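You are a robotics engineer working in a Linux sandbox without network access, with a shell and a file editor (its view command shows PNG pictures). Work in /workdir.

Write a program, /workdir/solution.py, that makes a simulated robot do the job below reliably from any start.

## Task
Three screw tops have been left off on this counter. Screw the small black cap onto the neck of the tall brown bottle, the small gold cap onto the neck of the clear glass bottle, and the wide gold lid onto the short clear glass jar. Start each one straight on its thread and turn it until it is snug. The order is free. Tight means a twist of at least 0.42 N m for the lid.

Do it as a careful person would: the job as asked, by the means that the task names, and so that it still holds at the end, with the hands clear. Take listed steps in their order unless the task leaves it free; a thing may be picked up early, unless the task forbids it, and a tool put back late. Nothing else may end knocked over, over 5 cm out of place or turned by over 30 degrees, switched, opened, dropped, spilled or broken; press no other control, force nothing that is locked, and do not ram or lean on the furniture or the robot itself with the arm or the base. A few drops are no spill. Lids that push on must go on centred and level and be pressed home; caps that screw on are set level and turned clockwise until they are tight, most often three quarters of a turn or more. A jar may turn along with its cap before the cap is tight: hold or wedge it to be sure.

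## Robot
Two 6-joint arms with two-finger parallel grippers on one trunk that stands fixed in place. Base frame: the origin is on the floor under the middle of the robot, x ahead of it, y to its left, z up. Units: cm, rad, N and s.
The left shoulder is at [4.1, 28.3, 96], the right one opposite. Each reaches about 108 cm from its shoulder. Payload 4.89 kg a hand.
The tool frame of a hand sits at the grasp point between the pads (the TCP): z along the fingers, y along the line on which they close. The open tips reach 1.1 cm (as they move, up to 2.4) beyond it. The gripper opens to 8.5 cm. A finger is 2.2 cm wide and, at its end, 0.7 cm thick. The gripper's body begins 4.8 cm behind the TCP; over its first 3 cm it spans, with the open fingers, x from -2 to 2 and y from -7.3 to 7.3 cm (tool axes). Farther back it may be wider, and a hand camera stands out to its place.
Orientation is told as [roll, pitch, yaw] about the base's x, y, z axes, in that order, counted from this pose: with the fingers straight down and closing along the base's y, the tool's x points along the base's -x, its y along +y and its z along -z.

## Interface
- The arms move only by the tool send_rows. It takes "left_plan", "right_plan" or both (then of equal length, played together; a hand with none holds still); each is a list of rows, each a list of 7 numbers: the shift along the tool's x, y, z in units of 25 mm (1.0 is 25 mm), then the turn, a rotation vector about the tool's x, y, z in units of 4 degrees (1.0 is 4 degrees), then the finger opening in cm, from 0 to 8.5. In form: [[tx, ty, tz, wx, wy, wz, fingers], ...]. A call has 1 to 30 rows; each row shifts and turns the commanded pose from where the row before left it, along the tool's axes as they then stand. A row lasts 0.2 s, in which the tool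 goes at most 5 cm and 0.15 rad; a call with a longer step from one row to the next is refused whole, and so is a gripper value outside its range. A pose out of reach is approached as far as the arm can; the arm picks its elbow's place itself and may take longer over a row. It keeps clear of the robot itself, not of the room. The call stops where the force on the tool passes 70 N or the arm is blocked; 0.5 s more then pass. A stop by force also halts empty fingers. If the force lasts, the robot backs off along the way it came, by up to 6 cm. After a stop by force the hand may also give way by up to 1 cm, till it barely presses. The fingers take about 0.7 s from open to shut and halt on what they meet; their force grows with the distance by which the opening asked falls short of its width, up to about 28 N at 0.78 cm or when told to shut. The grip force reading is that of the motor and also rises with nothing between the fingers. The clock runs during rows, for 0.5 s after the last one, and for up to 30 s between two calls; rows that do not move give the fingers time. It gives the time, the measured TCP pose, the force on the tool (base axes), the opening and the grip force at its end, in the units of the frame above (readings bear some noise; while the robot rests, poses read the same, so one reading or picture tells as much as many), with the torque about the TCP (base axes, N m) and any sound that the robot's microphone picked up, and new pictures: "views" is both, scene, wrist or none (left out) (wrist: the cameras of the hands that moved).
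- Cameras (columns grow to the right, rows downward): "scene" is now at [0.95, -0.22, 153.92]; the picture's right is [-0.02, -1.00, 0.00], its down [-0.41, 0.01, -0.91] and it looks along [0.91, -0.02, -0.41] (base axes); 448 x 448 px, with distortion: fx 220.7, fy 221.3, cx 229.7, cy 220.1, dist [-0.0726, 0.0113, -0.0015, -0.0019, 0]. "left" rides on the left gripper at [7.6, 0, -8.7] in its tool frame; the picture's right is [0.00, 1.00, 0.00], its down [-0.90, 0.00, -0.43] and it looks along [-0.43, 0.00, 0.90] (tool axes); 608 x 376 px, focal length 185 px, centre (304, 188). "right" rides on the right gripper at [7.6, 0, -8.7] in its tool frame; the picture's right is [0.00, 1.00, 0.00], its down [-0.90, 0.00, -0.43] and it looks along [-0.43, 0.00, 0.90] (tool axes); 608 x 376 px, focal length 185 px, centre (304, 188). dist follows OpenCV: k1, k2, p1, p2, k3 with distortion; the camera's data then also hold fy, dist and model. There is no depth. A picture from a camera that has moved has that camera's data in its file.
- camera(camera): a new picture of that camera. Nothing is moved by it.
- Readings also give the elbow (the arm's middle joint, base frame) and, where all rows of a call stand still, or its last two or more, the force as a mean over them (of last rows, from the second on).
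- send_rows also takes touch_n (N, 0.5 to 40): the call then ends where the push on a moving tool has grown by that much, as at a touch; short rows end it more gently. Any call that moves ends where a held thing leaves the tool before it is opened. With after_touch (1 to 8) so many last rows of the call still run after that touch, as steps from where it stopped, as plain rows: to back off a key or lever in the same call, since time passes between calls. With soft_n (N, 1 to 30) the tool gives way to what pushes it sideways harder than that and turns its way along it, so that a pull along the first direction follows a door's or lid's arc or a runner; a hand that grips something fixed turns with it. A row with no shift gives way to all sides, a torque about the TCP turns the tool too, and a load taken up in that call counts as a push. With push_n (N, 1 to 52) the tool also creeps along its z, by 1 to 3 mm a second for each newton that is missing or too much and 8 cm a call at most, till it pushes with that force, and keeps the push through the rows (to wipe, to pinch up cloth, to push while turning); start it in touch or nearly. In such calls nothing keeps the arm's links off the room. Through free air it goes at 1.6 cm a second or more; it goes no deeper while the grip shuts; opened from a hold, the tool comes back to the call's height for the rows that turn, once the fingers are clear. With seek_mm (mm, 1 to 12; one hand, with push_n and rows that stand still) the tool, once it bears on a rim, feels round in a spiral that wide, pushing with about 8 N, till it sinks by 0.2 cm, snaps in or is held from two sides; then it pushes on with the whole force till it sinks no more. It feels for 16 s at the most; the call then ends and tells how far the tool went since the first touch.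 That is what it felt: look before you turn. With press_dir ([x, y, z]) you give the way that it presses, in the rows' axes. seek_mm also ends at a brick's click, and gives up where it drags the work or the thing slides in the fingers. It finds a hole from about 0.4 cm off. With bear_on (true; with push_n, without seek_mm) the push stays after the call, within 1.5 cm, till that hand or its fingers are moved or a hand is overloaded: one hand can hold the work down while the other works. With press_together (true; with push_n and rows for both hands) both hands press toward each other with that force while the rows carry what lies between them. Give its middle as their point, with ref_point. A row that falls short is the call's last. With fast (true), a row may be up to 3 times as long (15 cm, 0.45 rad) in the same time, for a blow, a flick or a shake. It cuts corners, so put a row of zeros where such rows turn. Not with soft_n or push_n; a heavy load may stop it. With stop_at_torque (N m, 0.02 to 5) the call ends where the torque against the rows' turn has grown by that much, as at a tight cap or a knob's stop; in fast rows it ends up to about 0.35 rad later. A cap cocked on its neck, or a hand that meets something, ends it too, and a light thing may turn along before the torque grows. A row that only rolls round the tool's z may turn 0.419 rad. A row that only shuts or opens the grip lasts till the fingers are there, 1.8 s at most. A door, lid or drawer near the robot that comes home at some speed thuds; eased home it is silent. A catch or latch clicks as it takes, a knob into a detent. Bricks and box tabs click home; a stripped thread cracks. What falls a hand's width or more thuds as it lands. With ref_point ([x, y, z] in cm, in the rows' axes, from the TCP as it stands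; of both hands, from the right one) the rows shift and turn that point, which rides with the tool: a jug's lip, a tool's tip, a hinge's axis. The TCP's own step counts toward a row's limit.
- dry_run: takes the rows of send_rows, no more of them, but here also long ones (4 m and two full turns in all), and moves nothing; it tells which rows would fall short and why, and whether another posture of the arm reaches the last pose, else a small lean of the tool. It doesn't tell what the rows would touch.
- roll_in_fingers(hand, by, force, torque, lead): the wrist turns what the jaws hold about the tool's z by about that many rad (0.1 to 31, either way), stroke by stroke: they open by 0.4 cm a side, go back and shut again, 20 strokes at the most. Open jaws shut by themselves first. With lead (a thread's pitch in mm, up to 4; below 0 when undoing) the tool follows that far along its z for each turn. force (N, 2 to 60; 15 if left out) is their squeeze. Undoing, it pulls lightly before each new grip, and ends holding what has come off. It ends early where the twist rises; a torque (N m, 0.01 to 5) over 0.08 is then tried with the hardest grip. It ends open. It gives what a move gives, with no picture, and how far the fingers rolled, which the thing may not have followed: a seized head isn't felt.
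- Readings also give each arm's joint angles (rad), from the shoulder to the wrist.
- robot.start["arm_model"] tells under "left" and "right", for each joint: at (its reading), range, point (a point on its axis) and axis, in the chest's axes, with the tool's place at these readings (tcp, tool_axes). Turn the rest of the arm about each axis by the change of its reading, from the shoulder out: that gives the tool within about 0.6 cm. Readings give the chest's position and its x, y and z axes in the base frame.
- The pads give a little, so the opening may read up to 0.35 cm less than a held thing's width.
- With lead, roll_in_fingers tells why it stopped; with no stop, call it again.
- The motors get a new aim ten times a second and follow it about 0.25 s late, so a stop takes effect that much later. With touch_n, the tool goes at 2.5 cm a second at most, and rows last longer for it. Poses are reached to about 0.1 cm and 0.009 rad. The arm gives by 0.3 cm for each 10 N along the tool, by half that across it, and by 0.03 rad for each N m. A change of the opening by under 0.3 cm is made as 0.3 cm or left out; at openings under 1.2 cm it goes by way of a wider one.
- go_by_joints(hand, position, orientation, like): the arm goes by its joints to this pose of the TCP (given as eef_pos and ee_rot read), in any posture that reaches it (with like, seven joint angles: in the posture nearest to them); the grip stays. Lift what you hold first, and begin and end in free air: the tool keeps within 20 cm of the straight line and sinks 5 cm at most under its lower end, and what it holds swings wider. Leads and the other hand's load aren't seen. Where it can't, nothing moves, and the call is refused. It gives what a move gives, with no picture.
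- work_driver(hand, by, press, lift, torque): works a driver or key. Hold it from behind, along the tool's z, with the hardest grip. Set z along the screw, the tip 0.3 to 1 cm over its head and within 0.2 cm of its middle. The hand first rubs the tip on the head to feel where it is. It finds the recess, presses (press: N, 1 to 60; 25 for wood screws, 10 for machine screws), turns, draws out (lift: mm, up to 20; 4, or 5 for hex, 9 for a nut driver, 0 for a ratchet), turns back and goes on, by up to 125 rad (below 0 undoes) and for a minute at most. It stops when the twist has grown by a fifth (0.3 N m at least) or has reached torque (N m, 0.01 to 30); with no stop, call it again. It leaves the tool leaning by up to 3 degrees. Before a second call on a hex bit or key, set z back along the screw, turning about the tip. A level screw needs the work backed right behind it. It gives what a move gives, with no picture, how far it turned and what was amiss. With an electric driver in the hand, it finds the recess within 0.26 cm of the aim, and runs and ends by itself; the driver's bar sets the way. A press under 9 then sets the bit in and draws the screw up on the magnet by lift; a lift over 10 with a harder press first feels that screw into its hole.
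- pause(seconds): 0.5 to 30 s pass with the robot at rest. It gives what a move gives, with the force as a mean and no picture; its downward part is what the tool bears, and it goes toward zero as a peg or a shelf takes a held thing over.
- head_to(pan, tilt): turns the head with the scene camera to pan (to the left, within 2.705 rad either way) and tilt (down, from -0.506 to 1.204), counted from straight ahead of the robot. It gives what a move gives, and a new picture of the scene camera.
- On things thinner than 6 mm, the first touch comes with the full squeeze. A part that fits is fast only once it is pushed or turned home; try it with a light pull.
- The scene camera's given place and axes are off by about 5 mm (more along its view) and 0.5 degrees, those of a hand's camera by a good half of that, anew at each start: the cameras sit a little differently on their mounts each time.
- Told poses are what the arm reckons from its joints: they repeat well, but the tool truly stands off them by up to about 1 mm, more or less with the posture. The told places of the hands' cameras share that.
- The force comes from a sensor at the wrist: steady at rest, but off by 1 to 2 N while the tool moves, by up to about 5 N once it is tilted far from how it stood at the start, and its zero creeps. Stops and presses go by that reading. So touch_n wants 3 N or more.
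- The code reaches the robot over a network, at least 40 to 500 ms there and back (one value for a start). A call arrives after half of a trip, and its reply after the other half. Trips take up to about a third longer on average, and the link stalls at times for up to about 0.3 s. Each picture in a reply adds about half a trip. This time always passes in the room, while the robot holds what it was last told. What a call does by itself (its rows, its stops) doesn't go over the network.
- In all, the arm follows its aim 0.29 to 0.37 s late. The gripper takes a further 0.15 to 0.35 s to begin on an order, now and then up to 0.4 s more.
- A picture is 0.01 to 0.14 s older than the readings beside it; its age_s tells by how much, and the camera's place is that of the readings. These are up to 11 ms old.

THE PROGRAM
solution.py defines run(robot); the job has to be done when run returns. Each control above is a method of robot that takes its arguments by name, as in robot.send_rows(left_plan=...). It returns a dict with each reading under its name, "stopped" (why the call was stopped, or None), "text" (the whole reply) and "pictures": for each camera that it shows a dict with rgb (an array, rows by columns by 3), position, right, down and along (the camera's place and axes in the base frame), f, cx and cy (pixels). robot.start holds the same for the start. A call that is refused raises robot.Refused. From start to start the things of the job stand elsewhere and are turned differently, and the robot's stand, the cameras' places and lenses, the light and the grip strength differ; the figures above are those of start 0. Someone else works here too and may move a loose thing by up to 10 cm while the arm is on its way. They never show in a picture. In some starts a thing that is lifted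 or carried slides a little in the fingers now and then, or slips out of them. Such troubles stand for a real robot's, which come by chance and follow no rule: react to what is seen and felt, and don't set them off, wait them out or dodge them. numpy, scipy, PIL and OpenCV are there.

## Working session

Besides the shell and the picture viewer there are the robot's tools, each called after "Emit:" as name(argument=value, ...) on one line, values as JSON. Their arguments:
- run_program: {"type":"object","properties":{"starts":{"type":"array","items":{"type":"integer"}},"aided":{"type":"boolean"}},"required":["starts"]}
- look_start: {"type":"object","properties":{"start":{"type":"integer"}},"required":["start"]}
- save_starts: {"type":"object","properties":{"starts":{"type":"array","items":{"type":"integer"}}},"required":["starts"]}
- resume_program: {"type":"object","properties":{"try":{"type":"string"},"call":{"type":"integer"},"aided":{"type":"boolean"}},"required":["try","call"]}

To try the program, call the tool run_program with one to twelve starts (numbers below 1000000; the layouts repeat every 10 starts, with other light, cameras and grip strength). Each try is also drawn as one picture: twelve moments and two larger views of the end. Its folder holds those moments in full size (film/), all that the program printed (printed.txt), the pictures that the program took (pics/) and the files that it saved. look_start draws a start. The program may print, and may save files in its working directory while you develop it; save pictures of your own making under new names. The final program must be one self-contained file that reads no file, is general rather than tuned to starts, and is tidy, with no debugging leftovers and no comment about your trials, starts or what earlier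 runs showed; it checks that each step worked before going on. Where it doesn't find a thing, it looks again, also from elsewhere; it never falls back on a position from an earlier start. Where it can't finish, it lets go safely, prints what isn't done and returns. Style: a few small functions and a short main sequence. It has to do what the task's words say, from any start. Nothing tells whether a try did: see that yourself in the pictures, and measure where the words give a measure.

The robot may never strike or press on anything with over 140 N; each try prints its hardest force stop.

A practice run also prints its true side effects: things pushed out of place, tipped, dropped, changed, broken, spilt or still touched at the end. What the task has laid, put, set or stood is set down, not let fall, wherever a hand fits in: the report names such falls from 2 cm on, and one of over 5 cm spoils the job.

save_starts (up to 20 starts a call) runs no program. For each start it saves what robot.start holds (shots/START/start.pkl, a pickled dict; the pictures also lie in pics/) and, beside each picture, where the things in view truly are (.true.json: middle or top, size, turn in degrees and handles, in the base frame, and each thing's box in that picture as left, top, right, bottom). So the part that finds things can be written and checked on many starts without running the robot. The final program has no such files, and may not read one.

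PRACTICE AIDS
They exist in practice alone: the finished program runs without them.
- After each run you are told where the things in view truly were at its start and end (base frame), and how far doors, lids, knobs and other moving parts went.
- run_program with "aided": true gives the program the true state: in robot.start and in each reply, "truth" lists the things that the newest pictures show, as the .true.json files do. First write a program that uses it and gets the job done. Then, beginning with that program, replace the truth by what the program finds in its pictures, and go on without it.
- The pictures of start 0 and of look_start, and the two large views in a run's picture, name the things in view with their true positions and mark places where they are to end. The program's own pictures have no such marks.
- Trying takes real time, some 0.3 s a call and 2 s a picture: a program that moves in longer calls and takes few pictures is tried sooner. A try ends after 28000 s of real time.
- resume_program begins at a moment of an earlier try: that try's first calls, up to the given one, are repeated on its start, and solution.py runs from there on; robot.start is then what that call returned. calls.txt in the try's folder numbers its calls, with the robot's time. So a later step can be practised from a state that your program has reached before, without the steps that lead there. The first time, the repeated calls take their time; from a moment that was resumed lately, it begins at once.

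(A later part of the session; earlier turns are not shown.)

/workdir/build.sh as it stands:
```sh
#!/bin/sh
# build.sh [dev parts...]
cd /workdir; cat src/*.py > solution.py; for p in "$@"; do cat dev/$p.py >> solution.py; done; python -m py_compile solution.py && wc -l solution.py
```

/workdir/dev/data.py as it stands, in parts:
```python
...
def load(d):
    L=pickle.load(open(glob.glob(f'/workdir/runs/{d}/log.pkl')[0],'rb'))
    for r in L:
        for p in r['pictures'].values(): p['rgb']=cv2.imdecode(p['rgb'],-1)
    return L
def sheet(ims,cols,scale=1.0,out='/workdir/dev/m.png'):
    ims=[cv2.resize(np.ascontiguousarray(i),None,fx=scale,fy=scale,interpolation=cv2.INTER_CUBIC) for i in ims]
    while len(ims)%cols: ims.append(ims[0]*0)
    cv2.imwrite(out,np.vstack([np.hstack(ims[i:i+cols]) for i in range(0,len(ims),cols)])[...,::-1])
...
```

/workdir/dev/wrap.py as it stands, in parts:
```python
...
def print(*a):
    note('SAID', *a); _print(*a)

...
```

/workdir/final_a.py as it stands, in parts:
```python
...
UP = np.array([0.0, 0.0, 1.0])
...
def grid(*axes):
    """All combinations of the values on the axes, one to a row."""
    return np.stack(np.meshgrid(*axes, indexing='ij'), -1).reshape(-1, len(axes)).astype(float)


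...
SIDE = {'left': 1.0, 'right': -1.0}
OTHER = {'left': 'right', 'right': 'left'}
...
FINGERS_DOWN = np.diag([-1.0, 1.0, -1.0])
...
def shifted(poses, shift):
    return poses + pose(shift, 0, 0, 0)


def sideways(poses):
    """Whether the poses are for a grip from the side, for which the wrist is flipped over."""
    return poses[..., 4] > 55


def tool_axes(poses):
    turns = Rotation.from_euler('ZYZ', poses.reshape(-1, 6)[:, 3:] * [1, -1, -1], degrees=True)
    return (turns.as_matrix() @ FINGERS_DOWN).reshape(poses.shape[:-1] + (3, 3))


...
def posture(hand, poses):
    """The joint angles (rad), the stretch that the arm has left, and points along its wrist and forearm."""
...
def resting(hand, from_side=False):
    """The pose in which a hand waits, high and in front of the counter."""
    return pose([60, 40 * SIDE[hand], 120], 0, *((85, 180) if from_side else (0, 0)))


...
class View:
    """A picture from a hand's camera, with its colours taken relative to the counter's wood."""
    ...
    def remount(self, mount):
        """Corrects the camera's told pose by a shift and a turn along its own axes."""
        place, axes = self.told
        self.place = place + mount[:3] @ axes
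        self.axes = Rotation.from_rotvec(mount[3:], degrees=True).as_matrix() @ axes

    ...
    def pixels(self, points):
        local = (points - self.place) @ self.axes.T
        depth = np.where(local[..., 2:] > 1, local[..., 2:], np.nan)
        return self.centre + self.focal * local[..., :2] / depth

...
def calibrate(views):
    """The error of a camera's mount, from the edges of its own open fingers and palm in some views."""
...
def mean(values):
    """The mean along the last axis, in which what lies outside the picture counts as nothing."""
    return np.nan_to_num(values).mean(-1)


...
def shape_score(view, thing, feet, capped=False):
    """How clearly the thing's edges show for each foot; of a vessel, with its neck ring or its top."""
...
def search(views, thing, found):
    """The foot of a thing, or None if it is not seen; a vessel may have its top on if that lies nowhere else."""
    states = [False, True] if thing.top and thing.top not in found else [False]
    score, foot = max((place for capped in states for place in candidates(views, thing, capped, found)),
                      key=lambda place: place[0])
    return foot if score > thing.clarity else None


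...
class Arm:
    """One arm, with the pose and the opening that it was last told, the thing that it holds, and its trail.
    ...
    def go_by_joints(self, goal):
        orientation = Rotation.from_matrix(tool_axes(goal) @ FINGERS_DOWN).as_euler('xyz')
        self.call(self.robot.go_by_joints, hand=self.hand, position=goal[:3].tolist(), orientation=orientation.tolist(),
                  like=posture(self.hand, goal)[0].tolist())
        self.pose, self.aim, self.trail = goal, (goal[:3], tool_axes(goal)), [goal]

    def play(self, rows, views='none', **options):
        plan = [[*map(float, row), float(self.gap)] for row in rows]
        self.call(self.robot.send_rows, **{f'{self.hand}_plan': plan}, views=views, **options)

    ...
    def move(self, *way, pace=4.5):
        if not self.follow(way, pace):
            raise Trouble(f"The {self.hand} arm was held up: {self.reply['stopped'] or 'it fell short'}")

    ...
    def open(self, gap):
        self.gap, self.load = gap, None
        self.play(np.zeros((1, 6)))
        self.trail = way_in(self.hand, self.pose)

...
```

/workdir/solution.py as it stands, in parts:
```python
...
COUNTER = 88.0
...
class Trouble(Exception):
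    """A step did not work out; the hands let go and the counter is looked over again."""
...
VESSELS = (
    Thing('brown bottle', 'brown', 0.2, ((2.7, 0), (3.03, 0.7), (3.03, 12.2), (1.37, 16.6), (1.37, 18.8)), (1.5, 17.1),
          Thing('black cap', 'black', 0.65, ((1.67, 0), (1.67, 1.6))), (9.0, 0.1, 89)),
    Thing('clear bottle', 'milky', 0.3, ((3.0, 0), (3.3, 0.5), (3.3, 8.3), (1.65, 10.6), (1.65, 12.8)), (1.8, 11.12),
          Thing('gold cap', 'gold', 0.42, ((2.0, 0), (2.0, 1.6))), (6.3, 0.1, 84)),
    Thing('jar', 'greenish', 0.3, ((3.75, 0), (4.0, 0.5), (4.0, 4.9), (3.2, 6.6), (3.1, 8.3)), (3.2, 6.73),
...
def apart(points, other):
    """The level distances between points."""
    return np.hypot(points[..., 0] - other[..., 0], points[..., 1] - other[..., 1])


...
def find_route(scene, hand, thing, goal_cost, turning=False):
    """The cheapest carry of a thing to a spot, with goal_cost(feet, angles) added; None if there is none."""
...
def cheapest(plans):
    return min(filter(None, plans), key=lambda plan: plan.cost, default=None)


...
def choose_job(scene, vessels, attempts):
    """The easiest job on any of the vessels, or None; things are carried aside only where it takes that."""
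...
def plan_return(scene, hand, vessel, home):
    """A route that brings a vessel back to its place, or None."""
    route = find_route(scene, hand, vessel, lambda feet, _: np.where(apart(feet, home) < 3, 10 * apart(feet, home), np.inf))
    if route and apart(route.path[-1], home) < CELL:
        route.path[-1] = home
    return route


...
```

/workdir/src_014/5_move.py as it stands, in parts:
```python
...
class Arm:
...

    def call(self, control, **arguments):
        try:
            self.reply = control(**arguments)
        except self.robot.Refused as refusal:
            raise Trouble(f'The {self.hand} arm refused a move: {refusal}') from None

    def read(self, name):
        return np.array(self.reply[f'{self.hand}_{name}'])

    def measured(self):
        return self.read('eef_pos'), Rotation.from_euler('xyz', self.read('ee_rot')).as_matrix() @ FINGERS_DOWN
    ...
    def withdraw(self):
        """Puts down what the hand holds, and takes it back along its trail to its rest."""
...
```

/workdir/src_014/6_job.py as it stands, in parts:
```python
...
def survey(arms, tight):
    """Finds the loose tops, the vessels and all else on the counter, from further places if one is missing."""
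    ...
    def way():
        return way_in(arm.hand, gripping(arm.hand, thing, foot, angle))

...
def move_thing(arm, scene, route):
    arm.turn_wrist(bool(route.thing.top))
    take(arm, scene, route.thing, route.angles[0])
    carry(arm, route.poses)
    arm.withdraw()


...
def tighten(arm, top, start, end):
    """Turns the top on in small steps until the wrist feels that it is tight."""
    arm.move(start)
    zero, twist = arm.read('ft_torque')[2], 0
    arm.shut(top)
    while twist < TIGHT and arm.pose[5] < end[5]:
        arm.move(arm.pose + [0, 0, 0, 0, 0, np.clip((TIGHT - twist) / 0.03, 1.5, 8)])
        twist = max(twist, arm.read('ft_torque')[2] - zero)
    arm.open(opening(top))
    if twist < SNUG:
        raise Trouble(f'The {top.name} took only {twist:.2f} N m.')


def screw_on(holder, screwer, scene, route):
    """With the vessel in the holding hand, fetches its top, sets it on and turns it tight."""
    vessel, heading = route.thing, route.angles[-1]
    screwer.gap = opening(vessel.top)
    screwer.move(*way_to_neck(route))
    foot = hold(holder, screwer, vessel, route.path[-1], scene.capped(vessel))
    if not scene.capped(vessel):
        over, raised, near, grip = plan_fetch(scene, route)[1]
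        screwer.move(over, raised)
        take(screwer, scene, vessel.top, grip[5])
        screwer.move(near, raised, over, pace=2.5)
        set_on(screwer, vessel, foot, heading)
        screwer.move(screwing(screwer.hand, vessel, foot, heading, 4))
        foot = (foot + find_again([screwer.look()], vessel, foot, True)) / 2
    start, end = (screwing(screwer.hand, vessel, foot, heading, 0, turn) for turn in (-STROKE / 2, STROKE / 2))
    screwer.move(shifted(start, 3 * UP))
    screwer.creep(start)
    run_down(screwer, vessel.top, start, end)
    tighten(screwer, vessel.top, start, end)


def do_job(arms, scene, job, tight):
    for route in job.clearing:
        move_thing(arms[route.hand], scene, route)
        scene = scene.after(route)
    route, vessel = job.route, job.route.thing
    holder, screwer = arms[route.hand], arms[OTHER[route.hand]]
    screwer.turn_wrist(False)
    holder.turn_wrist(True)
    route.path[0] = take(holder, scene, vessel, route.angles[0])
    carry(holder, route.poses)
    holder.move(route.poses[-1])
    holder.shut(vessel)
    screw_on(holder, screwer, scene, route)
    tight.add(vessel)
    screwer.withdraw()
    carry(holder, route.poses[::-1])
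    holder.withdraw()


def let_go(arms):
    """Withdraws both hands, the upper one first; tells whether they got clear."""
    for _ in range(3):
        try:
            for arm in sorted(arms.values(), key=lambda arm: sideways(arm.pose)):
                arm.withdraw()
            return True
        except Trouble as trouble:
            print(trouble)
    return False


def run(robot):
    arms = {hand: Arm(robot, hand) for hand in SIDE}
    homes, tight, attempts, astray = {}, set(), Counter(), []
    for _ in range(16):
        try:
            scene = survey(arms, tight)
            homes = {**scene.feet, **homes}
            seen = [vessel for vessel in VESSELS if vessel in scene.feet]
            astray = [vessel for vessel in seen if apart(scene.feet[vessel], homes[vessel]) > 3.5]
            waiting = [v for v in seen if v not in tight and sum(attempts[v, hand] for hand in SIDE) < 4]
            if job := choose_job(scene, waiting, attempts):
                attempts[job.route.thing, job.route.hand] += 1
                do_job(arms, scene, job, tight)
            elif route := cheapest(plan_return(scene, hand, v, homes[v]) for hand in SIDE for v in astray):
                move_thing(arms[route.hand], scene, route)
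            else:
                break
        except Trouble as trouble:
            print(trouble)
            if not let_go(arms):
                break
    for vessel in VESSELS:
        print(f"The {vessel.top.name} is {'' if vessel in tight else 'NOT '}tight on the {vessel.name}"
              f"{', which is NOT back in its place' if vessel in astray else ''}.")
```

```bash
cd /workdir && cat runs/017_start100/calls.txt | awk '{printf "%s:%s:%s ", $1,$2,$4} END{print ""}' | sed 's/send_rows/s/g' | fold -w 200; ls runs/017_start100/pics | head -150 | tr '\n' ' '; cat runs/017_start100/pics/$(ls runs/017_start100/pics | grep json | tail -1)
```

```text
1:1.5:go_by_joints 2:3.4:go_by_joints 3:5.2:s 4:6.3:s 5:8.6:s 6:9.8:s 7:11.7:s 8:12.8:s 9:15.1:s 10:16.3:s 11:18.1:s 12:19.3:s 13:21.6:s 14:22.9:s 15:24.8:s 16:25.9:s 17:28.2:s 18:29.3:s 19:37.8:go_by
_joints 20:41.3:s 21:42.4:s 22:47.5:s 23:48.7:s 24:53.8:s 25:55.0:s 26:56.3:s 27:60.5:s 28:62.9:s 29:64.8:s 30:66.9:s 31:68.3:s 32:70.0:s 33:71.2:s 34:73.7:s 35:79.5:s 36:80.6:s 37:82.8:s 38:83.9:s 39
:89.4:s 40:90.6:s 41:91.9:s 42:94.8:s 43:97.3:s 44:100.8:s 45:102.1:s 46:103.2:s 47:104.5:s 48:107.5:s 49:108.9:s 50:110.8:s 51:113.0:s 52:114.2:s 53:115.3:s 54:117.2:s 55:119.3:s 56:120.5:s 57:122.9:
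s 58:125.7:s 59:127.3:s 60:129.8:s 61:132.2:s 62:135.1:s 63:136.6:s 64:139.2:s 65:141.5:s 66:144.2:s 67:145.8:s 68:148.3:s 69:150.1:s 70:152.9:s 71:154.4:s 72:157.0:s 73:159.4:s 74:160.9:s 75:162.5:s 
76:163.8:s 77:166.2:s 78:167.4:s 79:168.6:s 80:170.2:s 81:172.1:s 82:177.5:s 83:179.4:s 84:181.5:s 85:182.9:s 86:184.5:s 87:187.0:s 88:190.4:s 89:194.6:go_by_joints 90:196.3:s 91:197.5:s 92:199.8:s 93
:201.0:s 94:202.9:s 95:204.0:s 96:206.3:s 97:207.5:s 98:209.3:s 99:210.5:s 100:212.8:s 101:213.9:s 102:215.8:s 103:217.0:s 104:219.2:s 105:220.4:s 106:233.7:s 107:234.8:s 108:241.2:s 109:243.8:s 110:2
44.9:s 111:246.2:s 112:249.2:s 113:251.6:s 114:253.5:s 115:255.6:s 116:257.0:s 117:258.8:s 118:261.1:s 119:264.3:s 120:268.5:go_by_joints 121:272.1:s 122:273.2:s 123:277.8:s 124:278.9:s 125:283.4:s 12
6:284.6:s 127:285.9:s 128:290.1:s 129:292.5:s 130:296.5:s 131:298.4:s 132:299.9:s 133:301.4:s 134:302.5:s 135:304.7:s 136:310.3:s 137:311.4:s 138:313.5:s 139:314.6:s 140:320.9:s 141:323.5:s 142:324.7:
s 143:326.0:s 144:329.1:s 145:330.8:s 146:334.8:s 147:335.9:s 148:337.1:s 149:338.3:s 150:341.3:s 151:342.8:s 152:344.7:s 153:346.9:s 154:348.1:s 155:349.2:s 156:351.1:s 157:353.5:s 158:354.6:s 159:35
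7.1:s 160:360.8:s 161:363.7:s 162:366.2:s 163:368.4:s 164:372.1:s 165:374.4:s 166:377.0:s 167:379.4:s 168:382.1:s 169:383.7:s 170:386.2:s 171:387.9:s 172:390.7:s 173:392.3:s 174:394.9:s 175:396.7:s 17
6:398.2:s 177:399.8:s 178:401.1:s 179:403.3:s 180:404.4:s 181:405.6:s 182:406.9:s 183:408.7:s 184:410.5:s 185:414.8:s 186:418.8:s 187:420.9:s 188:422.3:s 189:424.4:s 190:426.7:s 191:430.1:s 192:431.9:
s 193:433.1:s 194:435.4:s 195:436.6:s 196:438.5:s 197:439.6:s 198:441.9:s 199:443.1:s 200:447.4:go_by_joints 201:449.1:s 202:450.3:s 203:452.6:s 204:453.8:s 205:455.7:s 206:456.8:s 207:459.1:s 208:460
.3:s 209:466.0:s 210:467.1:s 211:468.3:s 212:469.6:s 213:471.4:s 214:472.5:s 215:474.8:s 216:476.0:s 217:477.9:s 218:479.1:s 219:481.5:s 220:482.7:s 221:484.4:s 222:485.6:s 223:487.9:s 224:489.0:s 225
:490.9:s 226:492.0:s 227:494.3:s 228:495.5:s 229:507.0:go_by_joints 230:509.6:s 231:511.7:s 232:517.2:s 233:518.4:s 234:523.9:s 235:525.1:s 236:526.4:s 237:530.5:s 238:532.8:s 239:537.6:s 240:539.7:s 
241:541.0:s 242:542.6:s 243:543.7:s 244:546.0:s 245:552.1:s 246:553.3:s 247:555.6:s 248:556.8:s 249:560.5:s 250:561.6:s 251:562.9:s 252:565.8:s 253:568.1:s 254:571.0:s 255:572.2:s 256:573.3:s 257:574.
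8:s 258:577.7:s 259:579.1:s 260:581.1:s 261:583.1:s 262:584.3:s 263:585.4:s 264:587.3:s 265:589.5:s 266:590.6:s 267:592.8:s 268:595.6:s 269:597.1:s 270:599.7:s 271:601.9:s 272:604.7:s 273:606.3:s 274:
608.8:s 275:611.0:s 276:613.8:s 277:615.2:s 278:617.8:s 279:620.0:s 280:622.8:s 281:624.4:s 282:627.0:s 283:629.4:s 284:630.9:s 285:632.4:s 286:633.8:s 287:636.0:s 288:637.2:s 289:638.3:s 290:639.9:s 
291:642.0:s 292:648.0:s 293:649.1:s 294:650.2:s 295:655.0:s 296:657.0:s 297:658.4:s 298:659.8:s 299:662.3:s 300:664.1:s 301:668.3:go_by_joints 302:670.0:s 303:671.2:s 304:673.5:s 305:674.6:s 306:676.6
:s 307:677.7:s 308:680.0:s 309:681.2:s 310:682.9:s 311:684.1:s 312:686.4:s 313:687.5:s 314:689.4:s 315:690.6:s 316:692.9:s 317:694.1:s 
000_left.json 000_left.png 000_right.json 000_right.png 000_scene.json 000_scene.png 005_left.json 005_left.png 007_left.json 007_left.png 010_left.json 010_left.png 015_right.json 015_right.png 017_right.json 017_right.png 020_right.json 020_right.png 026_left.json 026_left.png 029_left.json 029_left.png 032_left.json 032_left.png 047_right.json 047_right.png 049_right.json 049_right.png 052_right.json 052_right.png 060_right.json 060_right.png 069_right.json 069_right.png 116_left.json 116_left.png 118_left.json 118_left.png 121_left.json 121_left.png 125_right.json 125_right.png 128_right.json 128_right.png 130_right.json 130_right.png 135_left.json 135_left.png 138_left.json 138_left.png 152_right.json 152_right.png 155_right.json 155_right.png 157_right.json 157_right.png 170_left.json 170_left.png 172_left.json 172_left.png 175_left.json 175_left.png 182_left.json 182_left.png 190_left.json 190_left.png 232_left.json 232_left.png 234_left.json 234_left.png 236_left.json 236_left.png 241_right.json 241_right.png 243_right.json 243_right.png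 246_right.json 246_right.png 255_left.json 255_left.png 257_left.json 257_left.png 260_left.json 260_left.png 264_right.json 264_right.png 266_right.json 266_right.png 268_right.json 268_right.png 274_left.json 274_left.png 276_left.json 276_left.png 278_left.json 278_left.png 290_right.json 290_right.png 292_right.json 292_right.png 294_right.json 294_right.png 301_right.json 301_right.png 308_right.json 308_right.png 351_left.json 351_left.png 353_left.json 353_left.png 355_left.json 355_left.png 359_right.json 359_right.png 361_right.json 361_right.png 363_right.json 363_right.png {"position": [70.26, -28.59, 127.48], "right": [-0.2603, 0.9655, 0.0005], "down": [0.6761, 0.1819, 0.714], "along": [0.6894, 0.1862, -0.7002], "f": 185.2, "cx": 304.0, "cy": 188.0, "age_s": 0.076}
```

```bash
cd /workdir && grep -l -i "refused" runs/*/printed.txt runs/*/notes.txt 2>/dev/null; grep -h -i "refused" runs/01[3-7]*/printed.txt; cat dev/wrap.py | head -120
```

```text
runs/017_start100/printed.txt
The left arm refused a move: it found no way there; nothing moved


# ================= dev wrapper (not part of the final program)
import pickle, traceback, sys, time
np.set_printoptions(precision=2, suppress=True, linewidth=220)
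SIZE = {6.2: 'brown bottle', 6.6: 'clear bottle', 8.0: 'jar', 3.4: 'black cap', 4.0: 'gold cap', 6.8: 'gold lid'}
LOG, TRUE, NOTES, CALLS, CLOCK, ARMS = [], {}, [], [], [0], []


def rs(r):
    return f"{r.hand} {r.thing.name} a={r.angles[0]:.0f}/{r.angles[-1]:.0f} {r.path[0][:2].round(0)}->{r.path[-1][:2].round(0)}"


def note(*a):
    a = [round(float(x), 2) if isinstance(x, (float, np.floating)) else x for x in a]
    NOTES.append(f'[{CLOCK[0]:.0f} c{len(CALLS)} #{len(LOG) - 1}] ' + ' '.join(map(str, a)))


class Spy:
    def __init__(self, robot):
        self.robot, self.start = robot, robot.start
    def __getattr__(self, name):
        if name == 'Refused':
            return self.robot.Refused
        def call(**kw):
            r = getattr(self.robot, name)(**kw)
            CLOCK[0] = r.get('clock', CLOCK[0])
            h = kw.get('hand') or ('left' if 'left_plan' in kw else 'right')
            st = [f.name for f in traceback.extract_stack()[:-1] if f.name not in ('call', 'play', 'send', 'follow', 'settle', 'play_poses', '<genexpr>', 'run', '<module>', 'inner')]
            CALLS.append(f"{len(CALLS) + 1} {CLOCK[0]:.1f} {h[0]} {'/'.join(st[-3:])} n={len(kw.get(h + '_plan', []))} {np.array(r[h + '_eef_pos'])} F{np.array(r[h + '_wrist_force'])} "
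                         f"T{np.array(r[h + '_ft_torque'])} g{r[h + '_finger_gap']} {r['stopped'] or ''}")
            seen = {}
            for t in r.get('truth', []):
                if t['name'] in ('lid', 'almond oil bottle', 'gift bottle', 'empty salt jar') and r.get('pictures'):
                    seen[SIZE[t['size'][0]]] = np.array([*t['centre'][:2], t['foot_top_z'][0], t['tilt'], t['yaw']])
            TRUE.update(seen)
            if r.get('stopped') and 'as much as was asked' not in r['stopped'] and 'torque grew' not in r['stopped'] and 'seek_mm' not in kw:
                note('STOP', name, r['stopped'])
            extra = [l for l in r['text'].split('\n') if l and not l.startswith(('left', 'right', 'chest', 'head pan', 'clock', 'stopped in'))]
            if extra and not r.get('pictures'): note('TEXT', extra)
            if r.get('pictures'):
                pics = {k: {**p, 'rgb': cv2.imencode('.png', p['rgb'])[1]} for k, p in r['pictures'].items()}
                LOG.append({**{k: v for k, v in r.items() if k not in ('truth', 'text')}, 'pictures': pics, 'true': dict(TRUE), 'seen': list(seen),
                            'from': st[-3:], 'ctx': {a.hand: (a.load and a.load.name, a.pose.copy(), a.mount) for a in ARMS}})
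            return r
        return call


def spy_on(name, after, owner=None):
    inner_ = getattr(owner, name) if owner else globals()[name]
    def inner(*a, **k):
        result = inner_(*a, **k)
        after(result, *a, **k)
        return result
    setattr(owner, name, inner) if owner else globals().__setitem__(name, inner)


def err(name, foot):
    return (foot - TRUE[name][:3])[:2] if name in TRUE else ''


def on_presence(result, view, thing, foot, capped):
    LOG[-1]['ask'] = (thing.name, foot.copy(), bool(capped))
    note('see', LOG[-1]['from'][-2], thing.name, 'capped' * bool(capped), foot[:2], result, 'err', err(thing.name, foot), TRUE.get(thing.top.name, '') if capped else '')


def on_fit(result, views, thing, foot, capped=False, span=1.5, **k):
    if 'axes' in k:
        v = views[0]
        note('held', thing.name, (result[1] - v.tcp) @ v.tool, result[0], 'true', (TRUE[thing.name][:3] - v.tcp) @ v.tool if TRUE else '')


spy_on('__init__', lambda _, arm, *a: ARMS.append(arm), Arm)
spy_on('fit', on_fit)
spy_on('presence', on_presence)
spy_on('calibrate', lambda m, v: note('mount', m))
spy_on('survey', lambda s, *a: note('SURVEY', s.edge, ' '.join(f'{t.name} {f[:2].round(1)}' + (f'({apart(f, TRUE[t.name]):.1f})' if t.name in TRUE else '') for t, f in s.feet.items())))
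spy_on('choose_job', lambda j, *a: note('JOB', j and f'{j.cost:.0f} ' + '; '.join(map(rs, [*j.clearing, j.route]))))
spy_on('move_thing', lambda _, arm, scene, route: note('moved', rs(route)))
spy_on('press', lambda _, arm, f, **k: note('press', k, arm.pose[:3], 'over seat', arm.pose[2] - sys._getframe(2).f_locals['seat'][2], arm.read('wrist_force'), (arm.reply['stopped'] or '')[30:60]), Arm)
spy_on('stroke', lambda free, arm, top, start, end, t: free or note('bound at', sys._getframe(2).f_locals.get('count', 0) * STROKE + arm.pose[5] - start[5]))
spy_on('open', lambda _, arm, gap: sys._getframe(2).f_code.co_name == 'tighten' and note('twist', sys._getframe(2).f_locals['twist'], 'at', arm.pose[5] - sys._getframe(2).f_locals['start'][5]), Arm)
_print = print
def print(*a):
    note('SAID', *a); _print(*a)

_run = run
def run(robot):
    try:
        _run(Spy(robot))
    except Exception:
        note('CRASH', traceback.format_exc())
        _print(traceback.format_exc()[-600:])
    finally:
        open('notes.txt', 'w').write('\n'.join(NOTES) + '\n')
        open('trace.txt', 'w').write('\n'.join(CALLS) + '\n')
        pickle.dump(LOG, open('log.pkl', 'wb'))
```

```bash
cd /workdir && cat > dev/ends.py <<'EOF'
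"""ends.py RUN: crops of the three necks from the last wrist pictures of each try."""
import sys, glob, json, re, cv2, numpy as np
sys.path.insert(0, '/workdir')
import final_a as S
run = sys.argv[1]
rows = []
for d in sorted(glob.glob(f'runs/{run}_start*')):
    files = sorted(f for f in glob.glob(d + '/pics/*.json') if 'scene' not in f and 'true' not in f)[-6:]
    views = []
    for f in files:
        p = json.load(open(f)); p['rgb'] = cv2.imread(f[:-5] + '.png')[..., ::-1].copy()
        r, dn, al = (np.array(p[k]) for k in ('right', 'down', 'along'))
        tool = np.array([r, dn, al]).T @ np.linalg.inv(np.array([[0, 1, 0], [-.9, 0, -.43], [-.43, 0, .9]]).T)
        u, _, vt = np.linalg.svd(tool); tool = u @ vt
        v = S.View(p, np.array(p['position']) - tool @ S.CAMERA, tool, None); v.rgb = p['rgb']; views.append(v)
    for part in (views[:3], views[3:]):
        m = S.calibrate(part)
        for v in part: v.remount(m)
    feet, row, txt = {}, [], []
    for ves in S.VESSELS:
        foot = feet[ves] = S.search(views, ves, feet)
        zs = np.arange(-1, 1.5, 0.05)
        pts = foot + S.grid(np.arange(-.6, .61, .1), np.arange(-.6, .61, .1), zs + ves.seat)
        sc = np.mean([S.shape_score(v, ves.top, pts) for v in views], 0)
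        txt.append(f'{ves.top.name} z{pts[sc.argmax()][2] - 88 - ves.seat:+.2f} s{sc.max():.2f}')
        c = foot + (ves.height - 2) * S.UP
        ok = [v for v in views if np.all(np.abs(v.pixels(c) - v.centre) < [260, 140]) and v.pixels(c)[1] < 200]
        v = min(ok or views, key=lambda v: np.linalg.norm(v.place - c) * (1 + 2 * abs((c - v.place)[2]) / np.linalg.norm(c - v.place)))
        x, y = v.pixels(c); h = int(185 * 7 / ((c - v.place) @ v.axes[2]))
        crop = cv2.getRectSubPix(v.rgb, (2 * h, 2 * h), (float(x), float(y)))
        row.append(cv2.resize(crop, (140, 140), interpolation=cv2.INTER_CUBIC)[::-1, ::-1, ::-1])
    im = np.ascontiguousarray(np.hstack(row)); cv2.putText(im, d.split('start')[1], (2, 14), 0, 0.5, (0, 0, 255), 2)
    rows.append(im); print(d, '; '.join(txt))
while len(rows) % 3: rows.append(rows[0] * 0)
cv2.imwrite('dev/m.png', np.vstack([np.hstack(rows[i:i + 3]) for i in range(0, len(rows), 3)]))
EOF
python dev/ends.py 017
```

```text
runs/017_start100 black cap z-0.25 s0.44; gold cap z-0.25 s0.50; gold lid z-0.25 s0.53
runs/017_start101 black cap z-0.30 s0.48; gold cap z-0.35 s0.48; gold lid z-0.20 s0.55
runs/017_start102 black cap z-0.20 s0.35; gold cap z-0.25 s0.50; gold lid z-0.20 s0.54
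runs/017_start103 black cap z-0.30 s0.30; gold cap z-0.25 s0.54; gold lid z-0.25 s0.56
runs/017_start104 black cap z-0.20 s0.37; gold cap z-0.20 s0.49; gold lid z-0.20 s0.53
runs/017_start105 black cap z-0.30 s0.28; gold cap z-0.15 s0.29; gold lid z-0.40 s0.63
runs/017_start106 black cap z-0.45 s0.48; gold cap z-0.50 s0.47; gold lid z-0.45 s0.61
runs/017_start107 black cap z-0.15 s0.49; gold cap z-0.25 s0.49; gold lid z-0.35 s0.56
runs/017_start108 black cap z-0.35 s0.41; gold cap z-0.35 s0.47; gold lid z-0.40 s0.53
runs/017_start109 black cap z-0.25 s0.34; gold cap z-0.35 s0.50; gold lid z-0.40 s0.57
runs/017_start110 black cap z-0.25 s0.46; gold cap z-0.25 s0.49; gold lid z-0.35 s0.54
runs/017_start111 black cap z-0.15 s0.45; gold cap z-0.25 s0.48; gold lid z-0.20 s0.53
```

View /workdir/dev/m.png

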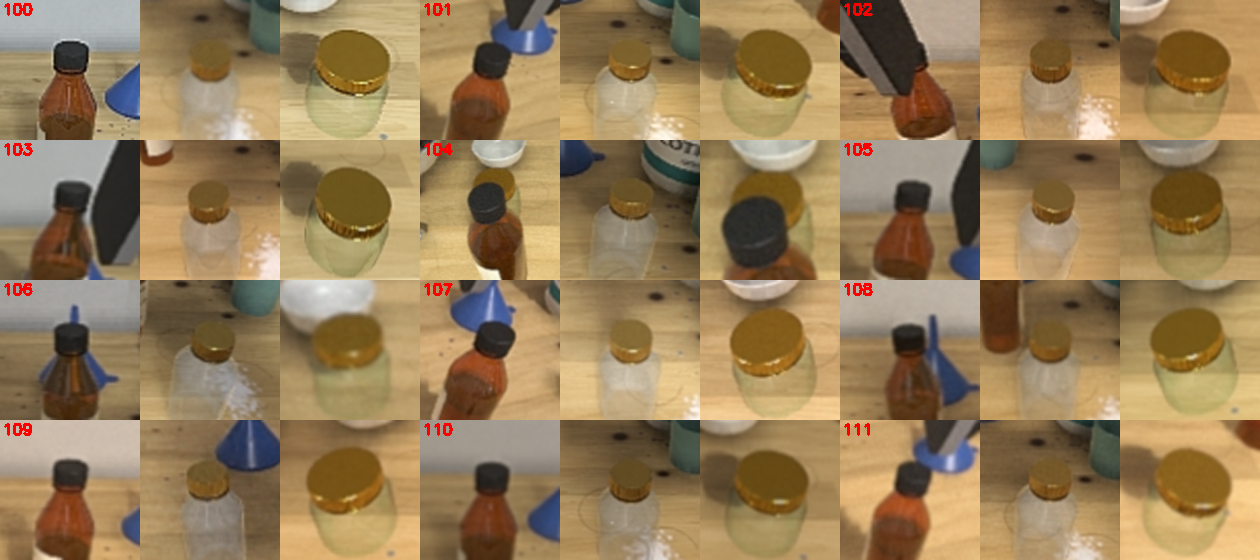

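```bash
cd /workdir && cat > dev/flip.py <<'EOF'


def run(robot):
    arms = {hand: Arm(robot, hand) for hand in SIDE}
    rng = np.random.default_rng(int(robot.start['left_eef_pos'][0] * 100))
    log, n = [], 0
    for i in range(36):
        arm = arms[['left', 'right'][rng.integers(2)]]
        side = not sideways(arm.pose)
        n += 1
        for k, rise in enumerate((0, 0, 0, 3, 6)):
            try:
                arm.go_by_joints(shifted(resting(arm.hand, side), rise * UP))
                break
            except Trouble as t:
                log.append(f'{i} {arm.hand} to_side={side} other_side={sideways(arms[OTHER[arm.hand]].pose)} k={k} {str(t)[-45:]}')
        arm.move(shifted(arm.pose, np.array([5, -5 * SIDE[arm.hand], 0])), resting(arm.hand, side))
    print(n, 'flips', log)
EOF
./build.sh flip
```

```text
1094 solution.py
```

Emit:
run_program(starts=[0,10,20,30,1,2,3,4], aided=true)

```text
start 0: the program ran to its end; ended at 214 s after 74 calls; force stops 0; side effects: none; picture: runs/018_start0/film.png
truly, at the start (base frame, cm): almond oil bottle middle [94.7, 9.5, 97.4], turned 118.0 degrees; gift bottle middle [82.1, -14.8, 94.4], turned -129.0 degrees; empty salt jar middle [84.3, 29.4, 92.1], turned -104.0 degrees; lid middle [82.0, 18.0, 88.8], turned 0.0 degrees
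truly, at the end (base frame, cm): almond oil bottle middle [94.7, 9.5, 97.4], turned 118.0 degrees; gift bottle middle [82.1, -14.8, 94.4], turned -129.0 degrees; empty salt jar middle [84.3, 29.4, 92.1], turned -104.0 degrees; salt scoop middle [82.0, 52.0, 90.1], turned -90.0 degrees; lid middle [82.0, -23.0, 88.8], turned 0.0 degrees; stirring stick middle [80.0, -62.0, 88.4], turned -90.0 degrees; lid middle [82.0, 18.0, 88.8], turned 0.0 degrees
36 flips []

start 10: the program ran to its end; ended at 224 s after 74 calls; force stops 0; side effects: none; picture: runs/018_start10/film.png
truly, at the start (base frame, cm): almond oil bottle middle [94.7, 9.5, 97.4], turned 118.0 degrees; gift bottle middle [82.1, -14.8, 94.4], turned -129.0 degrees; empty salt jar middle [84.3, 29.4, 92.1], turned -104.0 degrees
truly, at the end (base frame, cm): almond oil bottle middle [94.7, 9.5, 97.4], turned 118.0 degrees; gift bottle middle [82.1, -14.8, 94.4], turned -129.0 degrees; empty salt jar middle [84.3, 29.4, 92.1], turned -104.0 degrees; salt scoop middle [82.0, 52.0, 90.1], turned -90.0 degrees; lid middle [82.0, -23.0, 88.8], turned 0.0 degrees; stirring stick middle [80.0, -62.0, 88.4], turned -90.0 degrees; lid middle [82.0, 18.0, 88.8], turned 0.0 degrees
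36 flips []

start 20: the program ran to its end; ended at 220 s after 74 calls; force stops 0; side effects: none; picture: runs/018_start20/film.png
truly, at the start (base frame, cm): almond oil bottle middle [94.7, 9.5, 97.4], turned 118.0 degrees; gift bottle middle [82.1, -14.8, 94.4], turned -129.0 degrees; empty salt jar middle [84.3, 29.4, 92.1], turned -104.0 degrees
truly, at the end (base frame, cm): almond oil bottle middle [94.7, 9.5, 97.4], turned 118.0 degrees; gift bottle middle [82.1, -14.8, 94.4], turned -129.0 degrees; empty salt jar middle [84.3, 29.4, 92.1], turned -104.0 degrees; salt scoop middle [82.0, 52.0, 90.1], turned -90.0 degrees; lid middle [82.0, -23.0, 88.8], turned 0.0 degrees; stirring stick middle [80.0, -62.0, 88.4], turned -90.0 degrees; lid middle [82.0, 18.0, 88.8], turned 0.0 degrees
36 flips []

start 30: the program ran to its end; ended at 203 s after 74 calls; force stops 0; side effects: none; picture: runs/018_start30/film.png
truly, at the start (base frame, cm): almond oil bottle middle [94.7, 9.5, 97.4], turned 118.0 degrees; gift bottle middle [82.1, -14.8, 94.4], turned -129.0 degrees; empty salt jar middle [84.3, 29.4, 92.1], turned -104.0 degrees
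truly, at the end (base frame, cm): almond oil bottle middle [94.7, 9.5, 97.4], turned 118.0 degrees; gift bottle middle [82.1, -14.8, 94.4], turned -129.0 degrees; empty salt jar middle [84.3, 29.4, 92.1], turned -104.0 degrees; salt scoop middle [82.0, 52.0, 90.1], turned -90.0 degrees; lid middle [82.0, -23.0, 88.8], turned 0.0 degrees; stirring stick middle [80.0, -62.0, 88.4], turned -90.0 degrees; lid middle [82.0, 18.0, 88.8], turned 0.0 degrees
36 flips []

start 1: the program ran to its end; ended at 204 s after 74 calls; force stops 0; side effects: none; picture: runs/018_start1/film.png
truly, at the start (base frame, cm): almond oil bottle middle [92.3, 12.3, 97.4], turned 65.0 degrees; gift bottle middle [83.1, -18.0, 94.4], turned 112.0 degrees; empty salt jar middle [79.4, 26.5, 92.1], turned 162.0 degrees
truly, at the end (base frame, cm): almond oil bottle middle [92.3, 12.3, 97.4], turned 65.0 degrees; gift bottle middle [83.1, -18.0, 94.4], turned 112.0 degrees; empty salt jar middle [79.4, 26.5, 92.1], turned 162.0 degrees; salt scoop middle [82.0, 47.0, 90.1], turned -90.0 degrees; lid middle [82.0, -28.0, 88.8], turned 0.0 degrees
36 flips []

start 2: the program ran to its end; ended at 201 s after 74 calls; force stops 0; side effects: none; picture: runs/018_start2/film.png
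truly, at the start (base frame, cm): almond oil bottle middle [96.9, 1.8, 97.4], turned -100.0 degrees; gift bottle middle [80.6, -13.1, 94.4], turned 171.0 degrees; empty salt jar middle [85.6, 27.8, 92.1], turned 33.0 degrees
truly, at the end (base frame, cm): almond oil bottle middle [96.9, 1.8, 97.4], turned -100.0 degrees; gift bottle middle [80.6, -13.1, 94.4], turned 171.0 degrees; empty salt jar middle [85.6, 27.8, 92.1], turned 33.0 degrees; salt scoop middle [82.0, 52.0, 90.1], turned -90.0 degrees; lid middle [82.0, -23.0, 88.8], turned 0.0 degrees; stirring stick middle [80.0, -62.0, 88.4], turned -90.0 degrees; lid middle [82.0, 18.0, 88.8], turned 0.0 degrees
36 flips []

start 3: the program ran to its end; ended at 227 s after 74 calls; force stops 0; side effects: none; picture: runs/018_start3/film.png
truly, at the start (base frame, cm): almond oil bottle middle [101.9, 0.4, 97.4], turned 8.0 degrees; gift bottle middle [80.4, -10.6, 94.4], turned 149.0 degrees; empty salt jar middle [78.1, 29.7, 92.1], turned 106.0 degrees; lid middle [82.0, -23.0, 88.8], turned 0.0 degrees
truly, at the end (base frame, cm): almond oil bottle middle [101.9, 0.4, 97.4], turned 8.0 degrees; gift bottle middle [80.4, -10.6, 94.4], turned 149.0 degrees; empty salt jar middle [78.1, 29.7, 92.1], turned 106.0 degrees; salt scoop middle [82.0, 52.0, 90.1], turned -90.0 degrees; lid middle [82.0, -23.0, 88.8], turned 0.0 degrees; stirring stick middle [80.0, -62.0, 88.4], turned -90.0 degrees; lid middle [82.0, 18.0, 88.8], turned 0.0 degrees
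36 flips []

start 4: the program ran to its end; ended at 222 s after 74 calls; force stops 0; side effects: none; picture: runs/018_start4/film.png
truly, at the start (base frame, cm): almond oil bottle middle [71.9, 17.7, 97.4], turned 178.0 degrees; gift bottle middle [86.3, -20.9, 94.4], turned 35.0 degrees; stock room light switch middle [36.0, 77.2, 115.0], turned to 7.0 degrees (shut -7.0, open 7.0)
truly, at the end (base frame, cm): almond oil bottle middle [71.9, 17.7, 97.4], turned 178.0 degrees; gift bottle middle [86.3, -20.9, 94.4], turned 35.0 degrees; empty salt jar middle [83.0, 20.4, 92.1], turned -166.0 degrees; salt scoop middle [77.0, 42.0, 90.1], turned -90.0 degrees; lid middle [77.0, -33.0, 88.8], turned 0.0 degrees; mixing cup middle [93.8, -36.0, 92.0], turned 0.0 degrees; stock room light switch middle [36.0, 77.2, 115.0], turned to 7.0 degrees (shut -7.0, open 7.0)
truly, parts that move: stock room light switch turns from -7 (shut) to 7 (open) degrees: 7 at the start, 7 to 7 on the way, 7 at the end
36 flips []
```

```bash
cd /workdir && cat > dev/flip.py <<'EOF'


def run(robot):
    print({k: v for k, v in robot.start.items() if 'joint' in k or 'eef' in k})
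    hand = 'left'
    for k, rise in enumerate((0, 0, 0, 3, 6)):
        goal = shifted(resting(hand, True), rise * UP)
        orientation = Rotation.from_matrix(tool_axes(goal) @ FINGERS_DOWN).as_euler('xyz')
        try:
            r = robot.go_by_joints(hand=hand, position=goal[:3].tolist(), orientation=orientation.tolist(), like=posture(hand, goal)[0].tolist())
            print(k, 'ok', r['left_joint angles'], r['clock'])
            break
        except robot.Refused as e:
            print(k, e)
EOF
./build.sh flip
```

```text
1090 solution.py
```

Emit:
resume_program(try="runs/017_start100", call=208)

```text
start 100: the program ran to its end; ended at 465 s after 2 calls; force stops 0; side effects: none; picture: runs/019_start100/film.png
truly, at the start (base frame, cm): almond oil bottle middle [94.7, 9.5, 97.4], turned 118.0 degrees; gift bottle middle [82.1, -14.8, 94.4], turned -129.0 degrees; empty salt jar middle [84.3, 29.4, 92.1], turned -104.0 degrees
truly, at the end (base frame, cm): almond oil bottle middle [94.9, 9.3, 97.4], turned 119.0 degrees; gift bottle middle [82.1, -14.9, 94.4], turned -130.0 degrees; empty salt jar middle [84.3, 29.4, 92.1], turned -104.0 degrees; lid middle [82.1, -14.9, 100.4], turned 106.0 degrees; salt scoop middle [82.0, 52.0, 90.1], turned -90.0 degrees; stirring stick middle [80.0, -62.0, 88.4], turned -90.0 degrees
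truly, parts that move: essence drawer slides from 0 (shut) to 360 (open) mm: 0 at the start, 0 to 0 on the way, 0 at the end; mould drawer slides from 0 (shut) to 360 (open) mm: 0 at the start, 0 to 0 on the way, 0 at the end
{'left_eef_pos': [59.98, 40.01, 119.96], 'left_joint angles': [-0.215, 0.08, 0.0, 1.344, 1.429, 1.571, -0.213], 'right_eef_pos': [59.96, -39.92, 120.02], 'right_joint angles': [-0.215, 0.082, 0.0, 1.339, 1.422, 1.566, -0.215], "right joints allow a turn about the tool's z of": [3.142, -2.793]}
0 it found no way there; nothing moved
1 ok [-0.401, -0.265, 0.0, 1.963, 0.033, -1.168, -0.038] 464.7
```

```bash
cd /workdir && for r in 008 009 010 011 012 013 014 015 017; do echo "run $r: $(ls -d runs/${r}_* 2>/dev/null | wc -l) tries"; grep -H -v -E "is tight on" runs/${r}_*/printed.txt 2>/dev/null | cut -c1-150 | grep -i -E "slip|miss|not |NOT|held up|met " | head -12; done; grep -h "held " runs/01[45]_*/notes.txt | awk '{print}' | python3 -c "
import sys,re,numpy as np
E=[]
for l in sys.stdin:
    m=re.findall(r'\[([^\]]*)\]',l)
    if len(m)==3:
        a=np.array(m[1].split(),float);b=np.array(m[2].split(),float);s=float(l.split(']')[2].split()[0]);E.append([*(a-b),s,*b])
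E=np.array(E);print(len(E),'err mean',E[:,:3].mean(0).round(2),'max',abs(E[:,:3]).max(0).round(2),'score min',E[:,3].min(),'true x',E[:,4].min(),E[:,4].max())
"; grep -h "press" runs/01[45]_*/notes.txt | sed 's/.*over seat//' | awk '{print $1}' | sort -n | tr '\n' ' '
```

```text
run 008: 1 tries
run 009: 10 tries
run 010: 1 tries
run 011: 1 tries
run 012: 9 tries
run 013: 10 tries
runs/013_start40/printed.txt:The clear bottle is not where it was.
runs/013_start40/printed.txt:The brown bottle is not where it was.
runs/013_start40/printed.txt:The brown bottle is not where it was.
runs/013_start40/printed.txt:The brown bottle is not where it was.
runs/013_start40/printed.txt:The brown bottle is not where it was.
runs/013_start40/printed.txt:The black cap is NOT tight on the brown bottle.
runs/013_start42/printed.txt:The clear bottle is not where it was.
runs/013_start45/printed.txt:The brown bottle is not where it was.
runs/013_start45/printed.txt:The clear bottle is not where it was.
runs/013_start46/printed.txt:The brown bottle is not where it was.
runs/013_start46/printed.txt:The brown bottle is not where it was.
runs/013_start46/printed.txt:The right arm was held up: it fell short
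run 014: 12 tries
runs/014_start50/printed.txt:The clear bottle is not where it was.
runs/014_start53/printed.txt:The clear bottle is not where it was.
runs/014_start58/printed.txt:The clear bottle is not where it was.
run 015: 12 tries
runs/015_start65/printed.txt:The clear bottle is not where it was.
runs/015_start68/printed.txt:The clear bottle is not where it was.
runs/015_start68/printed.txt:The gold lid slipped from the left hand.
run 017: 12 tries
runs/017_start100/printed.txt:The left arm refused a move: it found no way there; nothing moved
runs/017_start102/printed.txt:The clear bottle is not where it was.
runs/017_start103/printed.txt:The clear bottle is not where it was.
runs/017_start105/printed.txt:The clear bottle is not where it was.
runs/017_start106/printed.txt:The clear bottle is not where it was.
74 err mean [-0.02  0.01 -0.04] max [0.23 0.12 0.32] score min 0.32 true x -0.28 0.17
-0.34 -0.1 -0.09 -0.08 -0.07 -0.06 -0.05 -0.04 -0.03 -0.03 -0.02 -0.01 -0.01 -0.01 -0.01 0.0 0.01 0.01 0.02 0.02 0.03 0.03 0.03 0.03 0.03 0.03 0.04 0.04 0.05 0.05 0.06 0.06 0.06 0.07 0.07 0.07 0.08 0.08 0.08 0.08 0.08 0.09 0.09 0.09 0.1 0.1 0.1 0.1 0.11 0.11 0.11 0.12 0.12 0.12 0.12 0.12 0.13 0.13 0.13 0.14 0.15 0.15 0.15 0.15 0.17 0.17 0.18 0.18 0.19 0.2 0.21 0.23 0.58 0.87 0.87 0.95 0.96 0.99 1.0 1.03 1.08 1.1 1.15 1.16 
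```

```bash
cd /workdir && rm -rf src_017 && cp -r src src_017 && python - <<'EOF'
import re
def sub(path, old, new):
    s = open(path).read()
    assert s.count(old) == 1, (path, old, s.count(old))
    open(path, 'w').write(s.replace(old, new))

sub('src/5_move.py', '''    def call(self, control, **arguments):
        try:
            self.reply = control(**arguments)
        except self.robot.Refused as refusal:
            raise Trouble(f'The {self.hand} arm refused a move: {refusal}') from None
''', '''    def call(self, control, **arguments):
        """Makes a call; a refused one has moved nothing and is asked again, as the robot may yet find a way."""
        for _ in range(4):
            try:
                self.reply = control(**arguments)
                return
            except self.robot.Refused as refusal:
                reason = str(refusal)
        raise Trouble(f'The {self.hand} arm refused a move: {reason}')
''')

sub('src/6_job.py', '''    """Turns the top on in small steps until the wrist feels that it is tight."""''',
    '''    """Turns the top on in small steps until the wrist feels that it is tight; gives the twist in N m."""''')
sub('src/6_job.py', '''        raise Trouble(f'The {top.name} took only {twist:.2f} N m.')
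''', '''        raise Trouble(f'The {top.name} took only {twist:.2f} N m.')
    return twist
''')
sub('src/6_job.py', '''fetches its top, sets it on and turns it tight."""''', '''fetches its top, sets it on and turns it tight; gives the twist."""''')
sub('src/6_job.py', '''    tighten(screwer, vessel.top, start, end)
''', '''    return tighten(screwer, vessel.top, start, end)
''')
sub('src/6_job.py', '''def do_job(arms, scene, job, tight):
''', '''def do_job(arms, scene, job, tight):
    """Clears the way, brings the vessel between the hands, screws its top on and brings it back."""
''')
sub('src/6_job.py', '''    screw_on(holder, screwer, scene, route)
    tight.add(vessel)
''', '''    tight[vessel] = screw_on(holder, screwer, scene, route)
''')
s = open('src/6_job.py').read()
s = s[:s.index('def let_go(arms):')] + '''def let_go(arms):
    """Withdraws both hands, the upper one first."""
    for _ in range(3):
        try:
            for arm in sorted(arms.values(), key=lambda arm: sideways(arm.pose)):
                arm.withdraw()
            return
        except Trouble as trouble:
            print(trouble)
    raise Trouble('The hands do not get clear.')


def work(arms, tight):
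    """Does one job after another, looking the counter over before each, and puts stray vessels back."""
    homes, attempts, astray = {}, Counter(), []
    for _ in range(16):
        try:
            scene = survey(arms, tight)
            homes = {**scene.feet, **homes}
            seen = [vessel for vessel in VESSELS if vessel in scene.feet]
            astray = [vessel for vessel in seen if apart(scene.feet[vessel], homes[vessel]) > 3.5]
            waiting = [v for v in seen if v not in tight and sum(attempts[v, hand] for hand in SIDE) < 4]
            if job := choose_job(scene, waiting, attempts):
                attempts[job.route.thing, job.route.hand] += 1
                do_job(arms, scene, job, tight)
            elif route := cheapest(plan_return(scene, hand, v, homes[v]) for hand in SIDE for v in astray):
                move_thing(arms[route.hand], scene, route)
            else:
                break
        except Trouble as trouble:
            print(trouble)
            let_go(arms)
    for vessel in astray:
        print(f'The {vessel.name} is NOT back in its place.')


def run(robot):
    tight = {}
    try:
        work({hand: Arm(robot, hand) for hand in SIDE}, tight)
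    except Trouble as trouble:
        print(trouble)
    for vessel in VESSELS:
        state = f'tight at {tight[vessel]:.2f} N m' if vessel in tight else 'NOT tight'
        print(f'The {vessel.top.name} is {state} on the {vessel.name}.')
'''
open('src/6_job.py', 'w').write(s)
EOF
cat > dev/shuffle.py <<'EOF'


# dev: the robot first rearranges the vessels, so that the program meets a layout of a new kind
_work = work
def work(arms, tight):
    start = arms['left'].robot.start
    rng = np.random.default_rng(int(abs(start['left_eef_pos'][0] * 1000 + start['right_eef_pos'][1] * 77 + start['pictures']['scene']['f'] * 100)))
    for k in rng.permutation(3)[:2]:
        vessel = VESSELS[k]
        for attempt in range(3):
            try:
                scene = survey(arms, tight)
                home = scene.feet[vessel]
                while True:
                    goal = np.array([rng.uniform(scene.edge + vessel.radius + 1, scene.edge + 28), home[1] + rng.uniform(-30, 30), COUNTER])
                    if abs(goal[1]) < 46 and apart(goal, home) > 8 and all(apart(goal, f) > t.radius + vessel.radius + 2.5 for t, f in scene.feet.items()):
                        break
                route = cheapest(find_route(scene, hand, vessel, lambda feet, _: 1.5 * apart(feet, goal)) for hand in SIDE)
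                if route:
                    move_thing(arms[route.hand], scene, route)
                    print('shuffled', rs(route))
                    break
            except Trouble as trouble:
                print('shuffle:', trouble); let_go(arms)
    _work(arms, tight)
EOF
./build.sh wrap shuffle; grep -n "tight" solution.py | head -40
```

```text
1212 solution.py
4:That hand sets the top on and turns it tight; then the vessel goes back to its place.
888:def survey(arms, tight):
890:    things = [vessel.top for vessel in VESSELS[::-1] if vessel not in tight] + [*VESSELS]
992:def tighten(arm, top, start, end):
993:    """Turns the top on in small steps until the wrist feels that it is tight; gives the twist in N m."""
1007:    """With the vessel in the holding hand, fetches its top, sets it on and turns it tight; gives the twist."""
1024:    return tighten(screwer, vessel.top, start, end)
1027:def do_job(arms, scene, job, tight):
1040:    tight[vessel] = screw_on(holder, screwer, scene, route)
1058:def work(arms, tight):
1063:            scene = survey(arms, tight)
1067:            waiting = [v for v in seen if v not in tight and sum(attempts[v, hand] for hand in SIDE) < 4]
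1070:                do_job(arms, scene, job, tight)
1083:    tight = {}
1085:        work({hand: Arm(robot, hand) for hand in SIDE}, tight)
1089:        state = f'tight at {tight[vessel]:.2f} N m' if vessel in tight else 'NOT tight'
1172:spy_on('open', lambda _, arm, gap: sys._getframe(2).f_code.co_name == 'tighten' and note('twist', sys._getframe(2).f_locals['twist'], 'at', arm.pose[5] - sys._getframe(2).f_locals['start'][5]), Arm)
1192:def work(arms, tight):
1199:                scene = survey(arms, tight)
1212:    _work(arms, tight)
```

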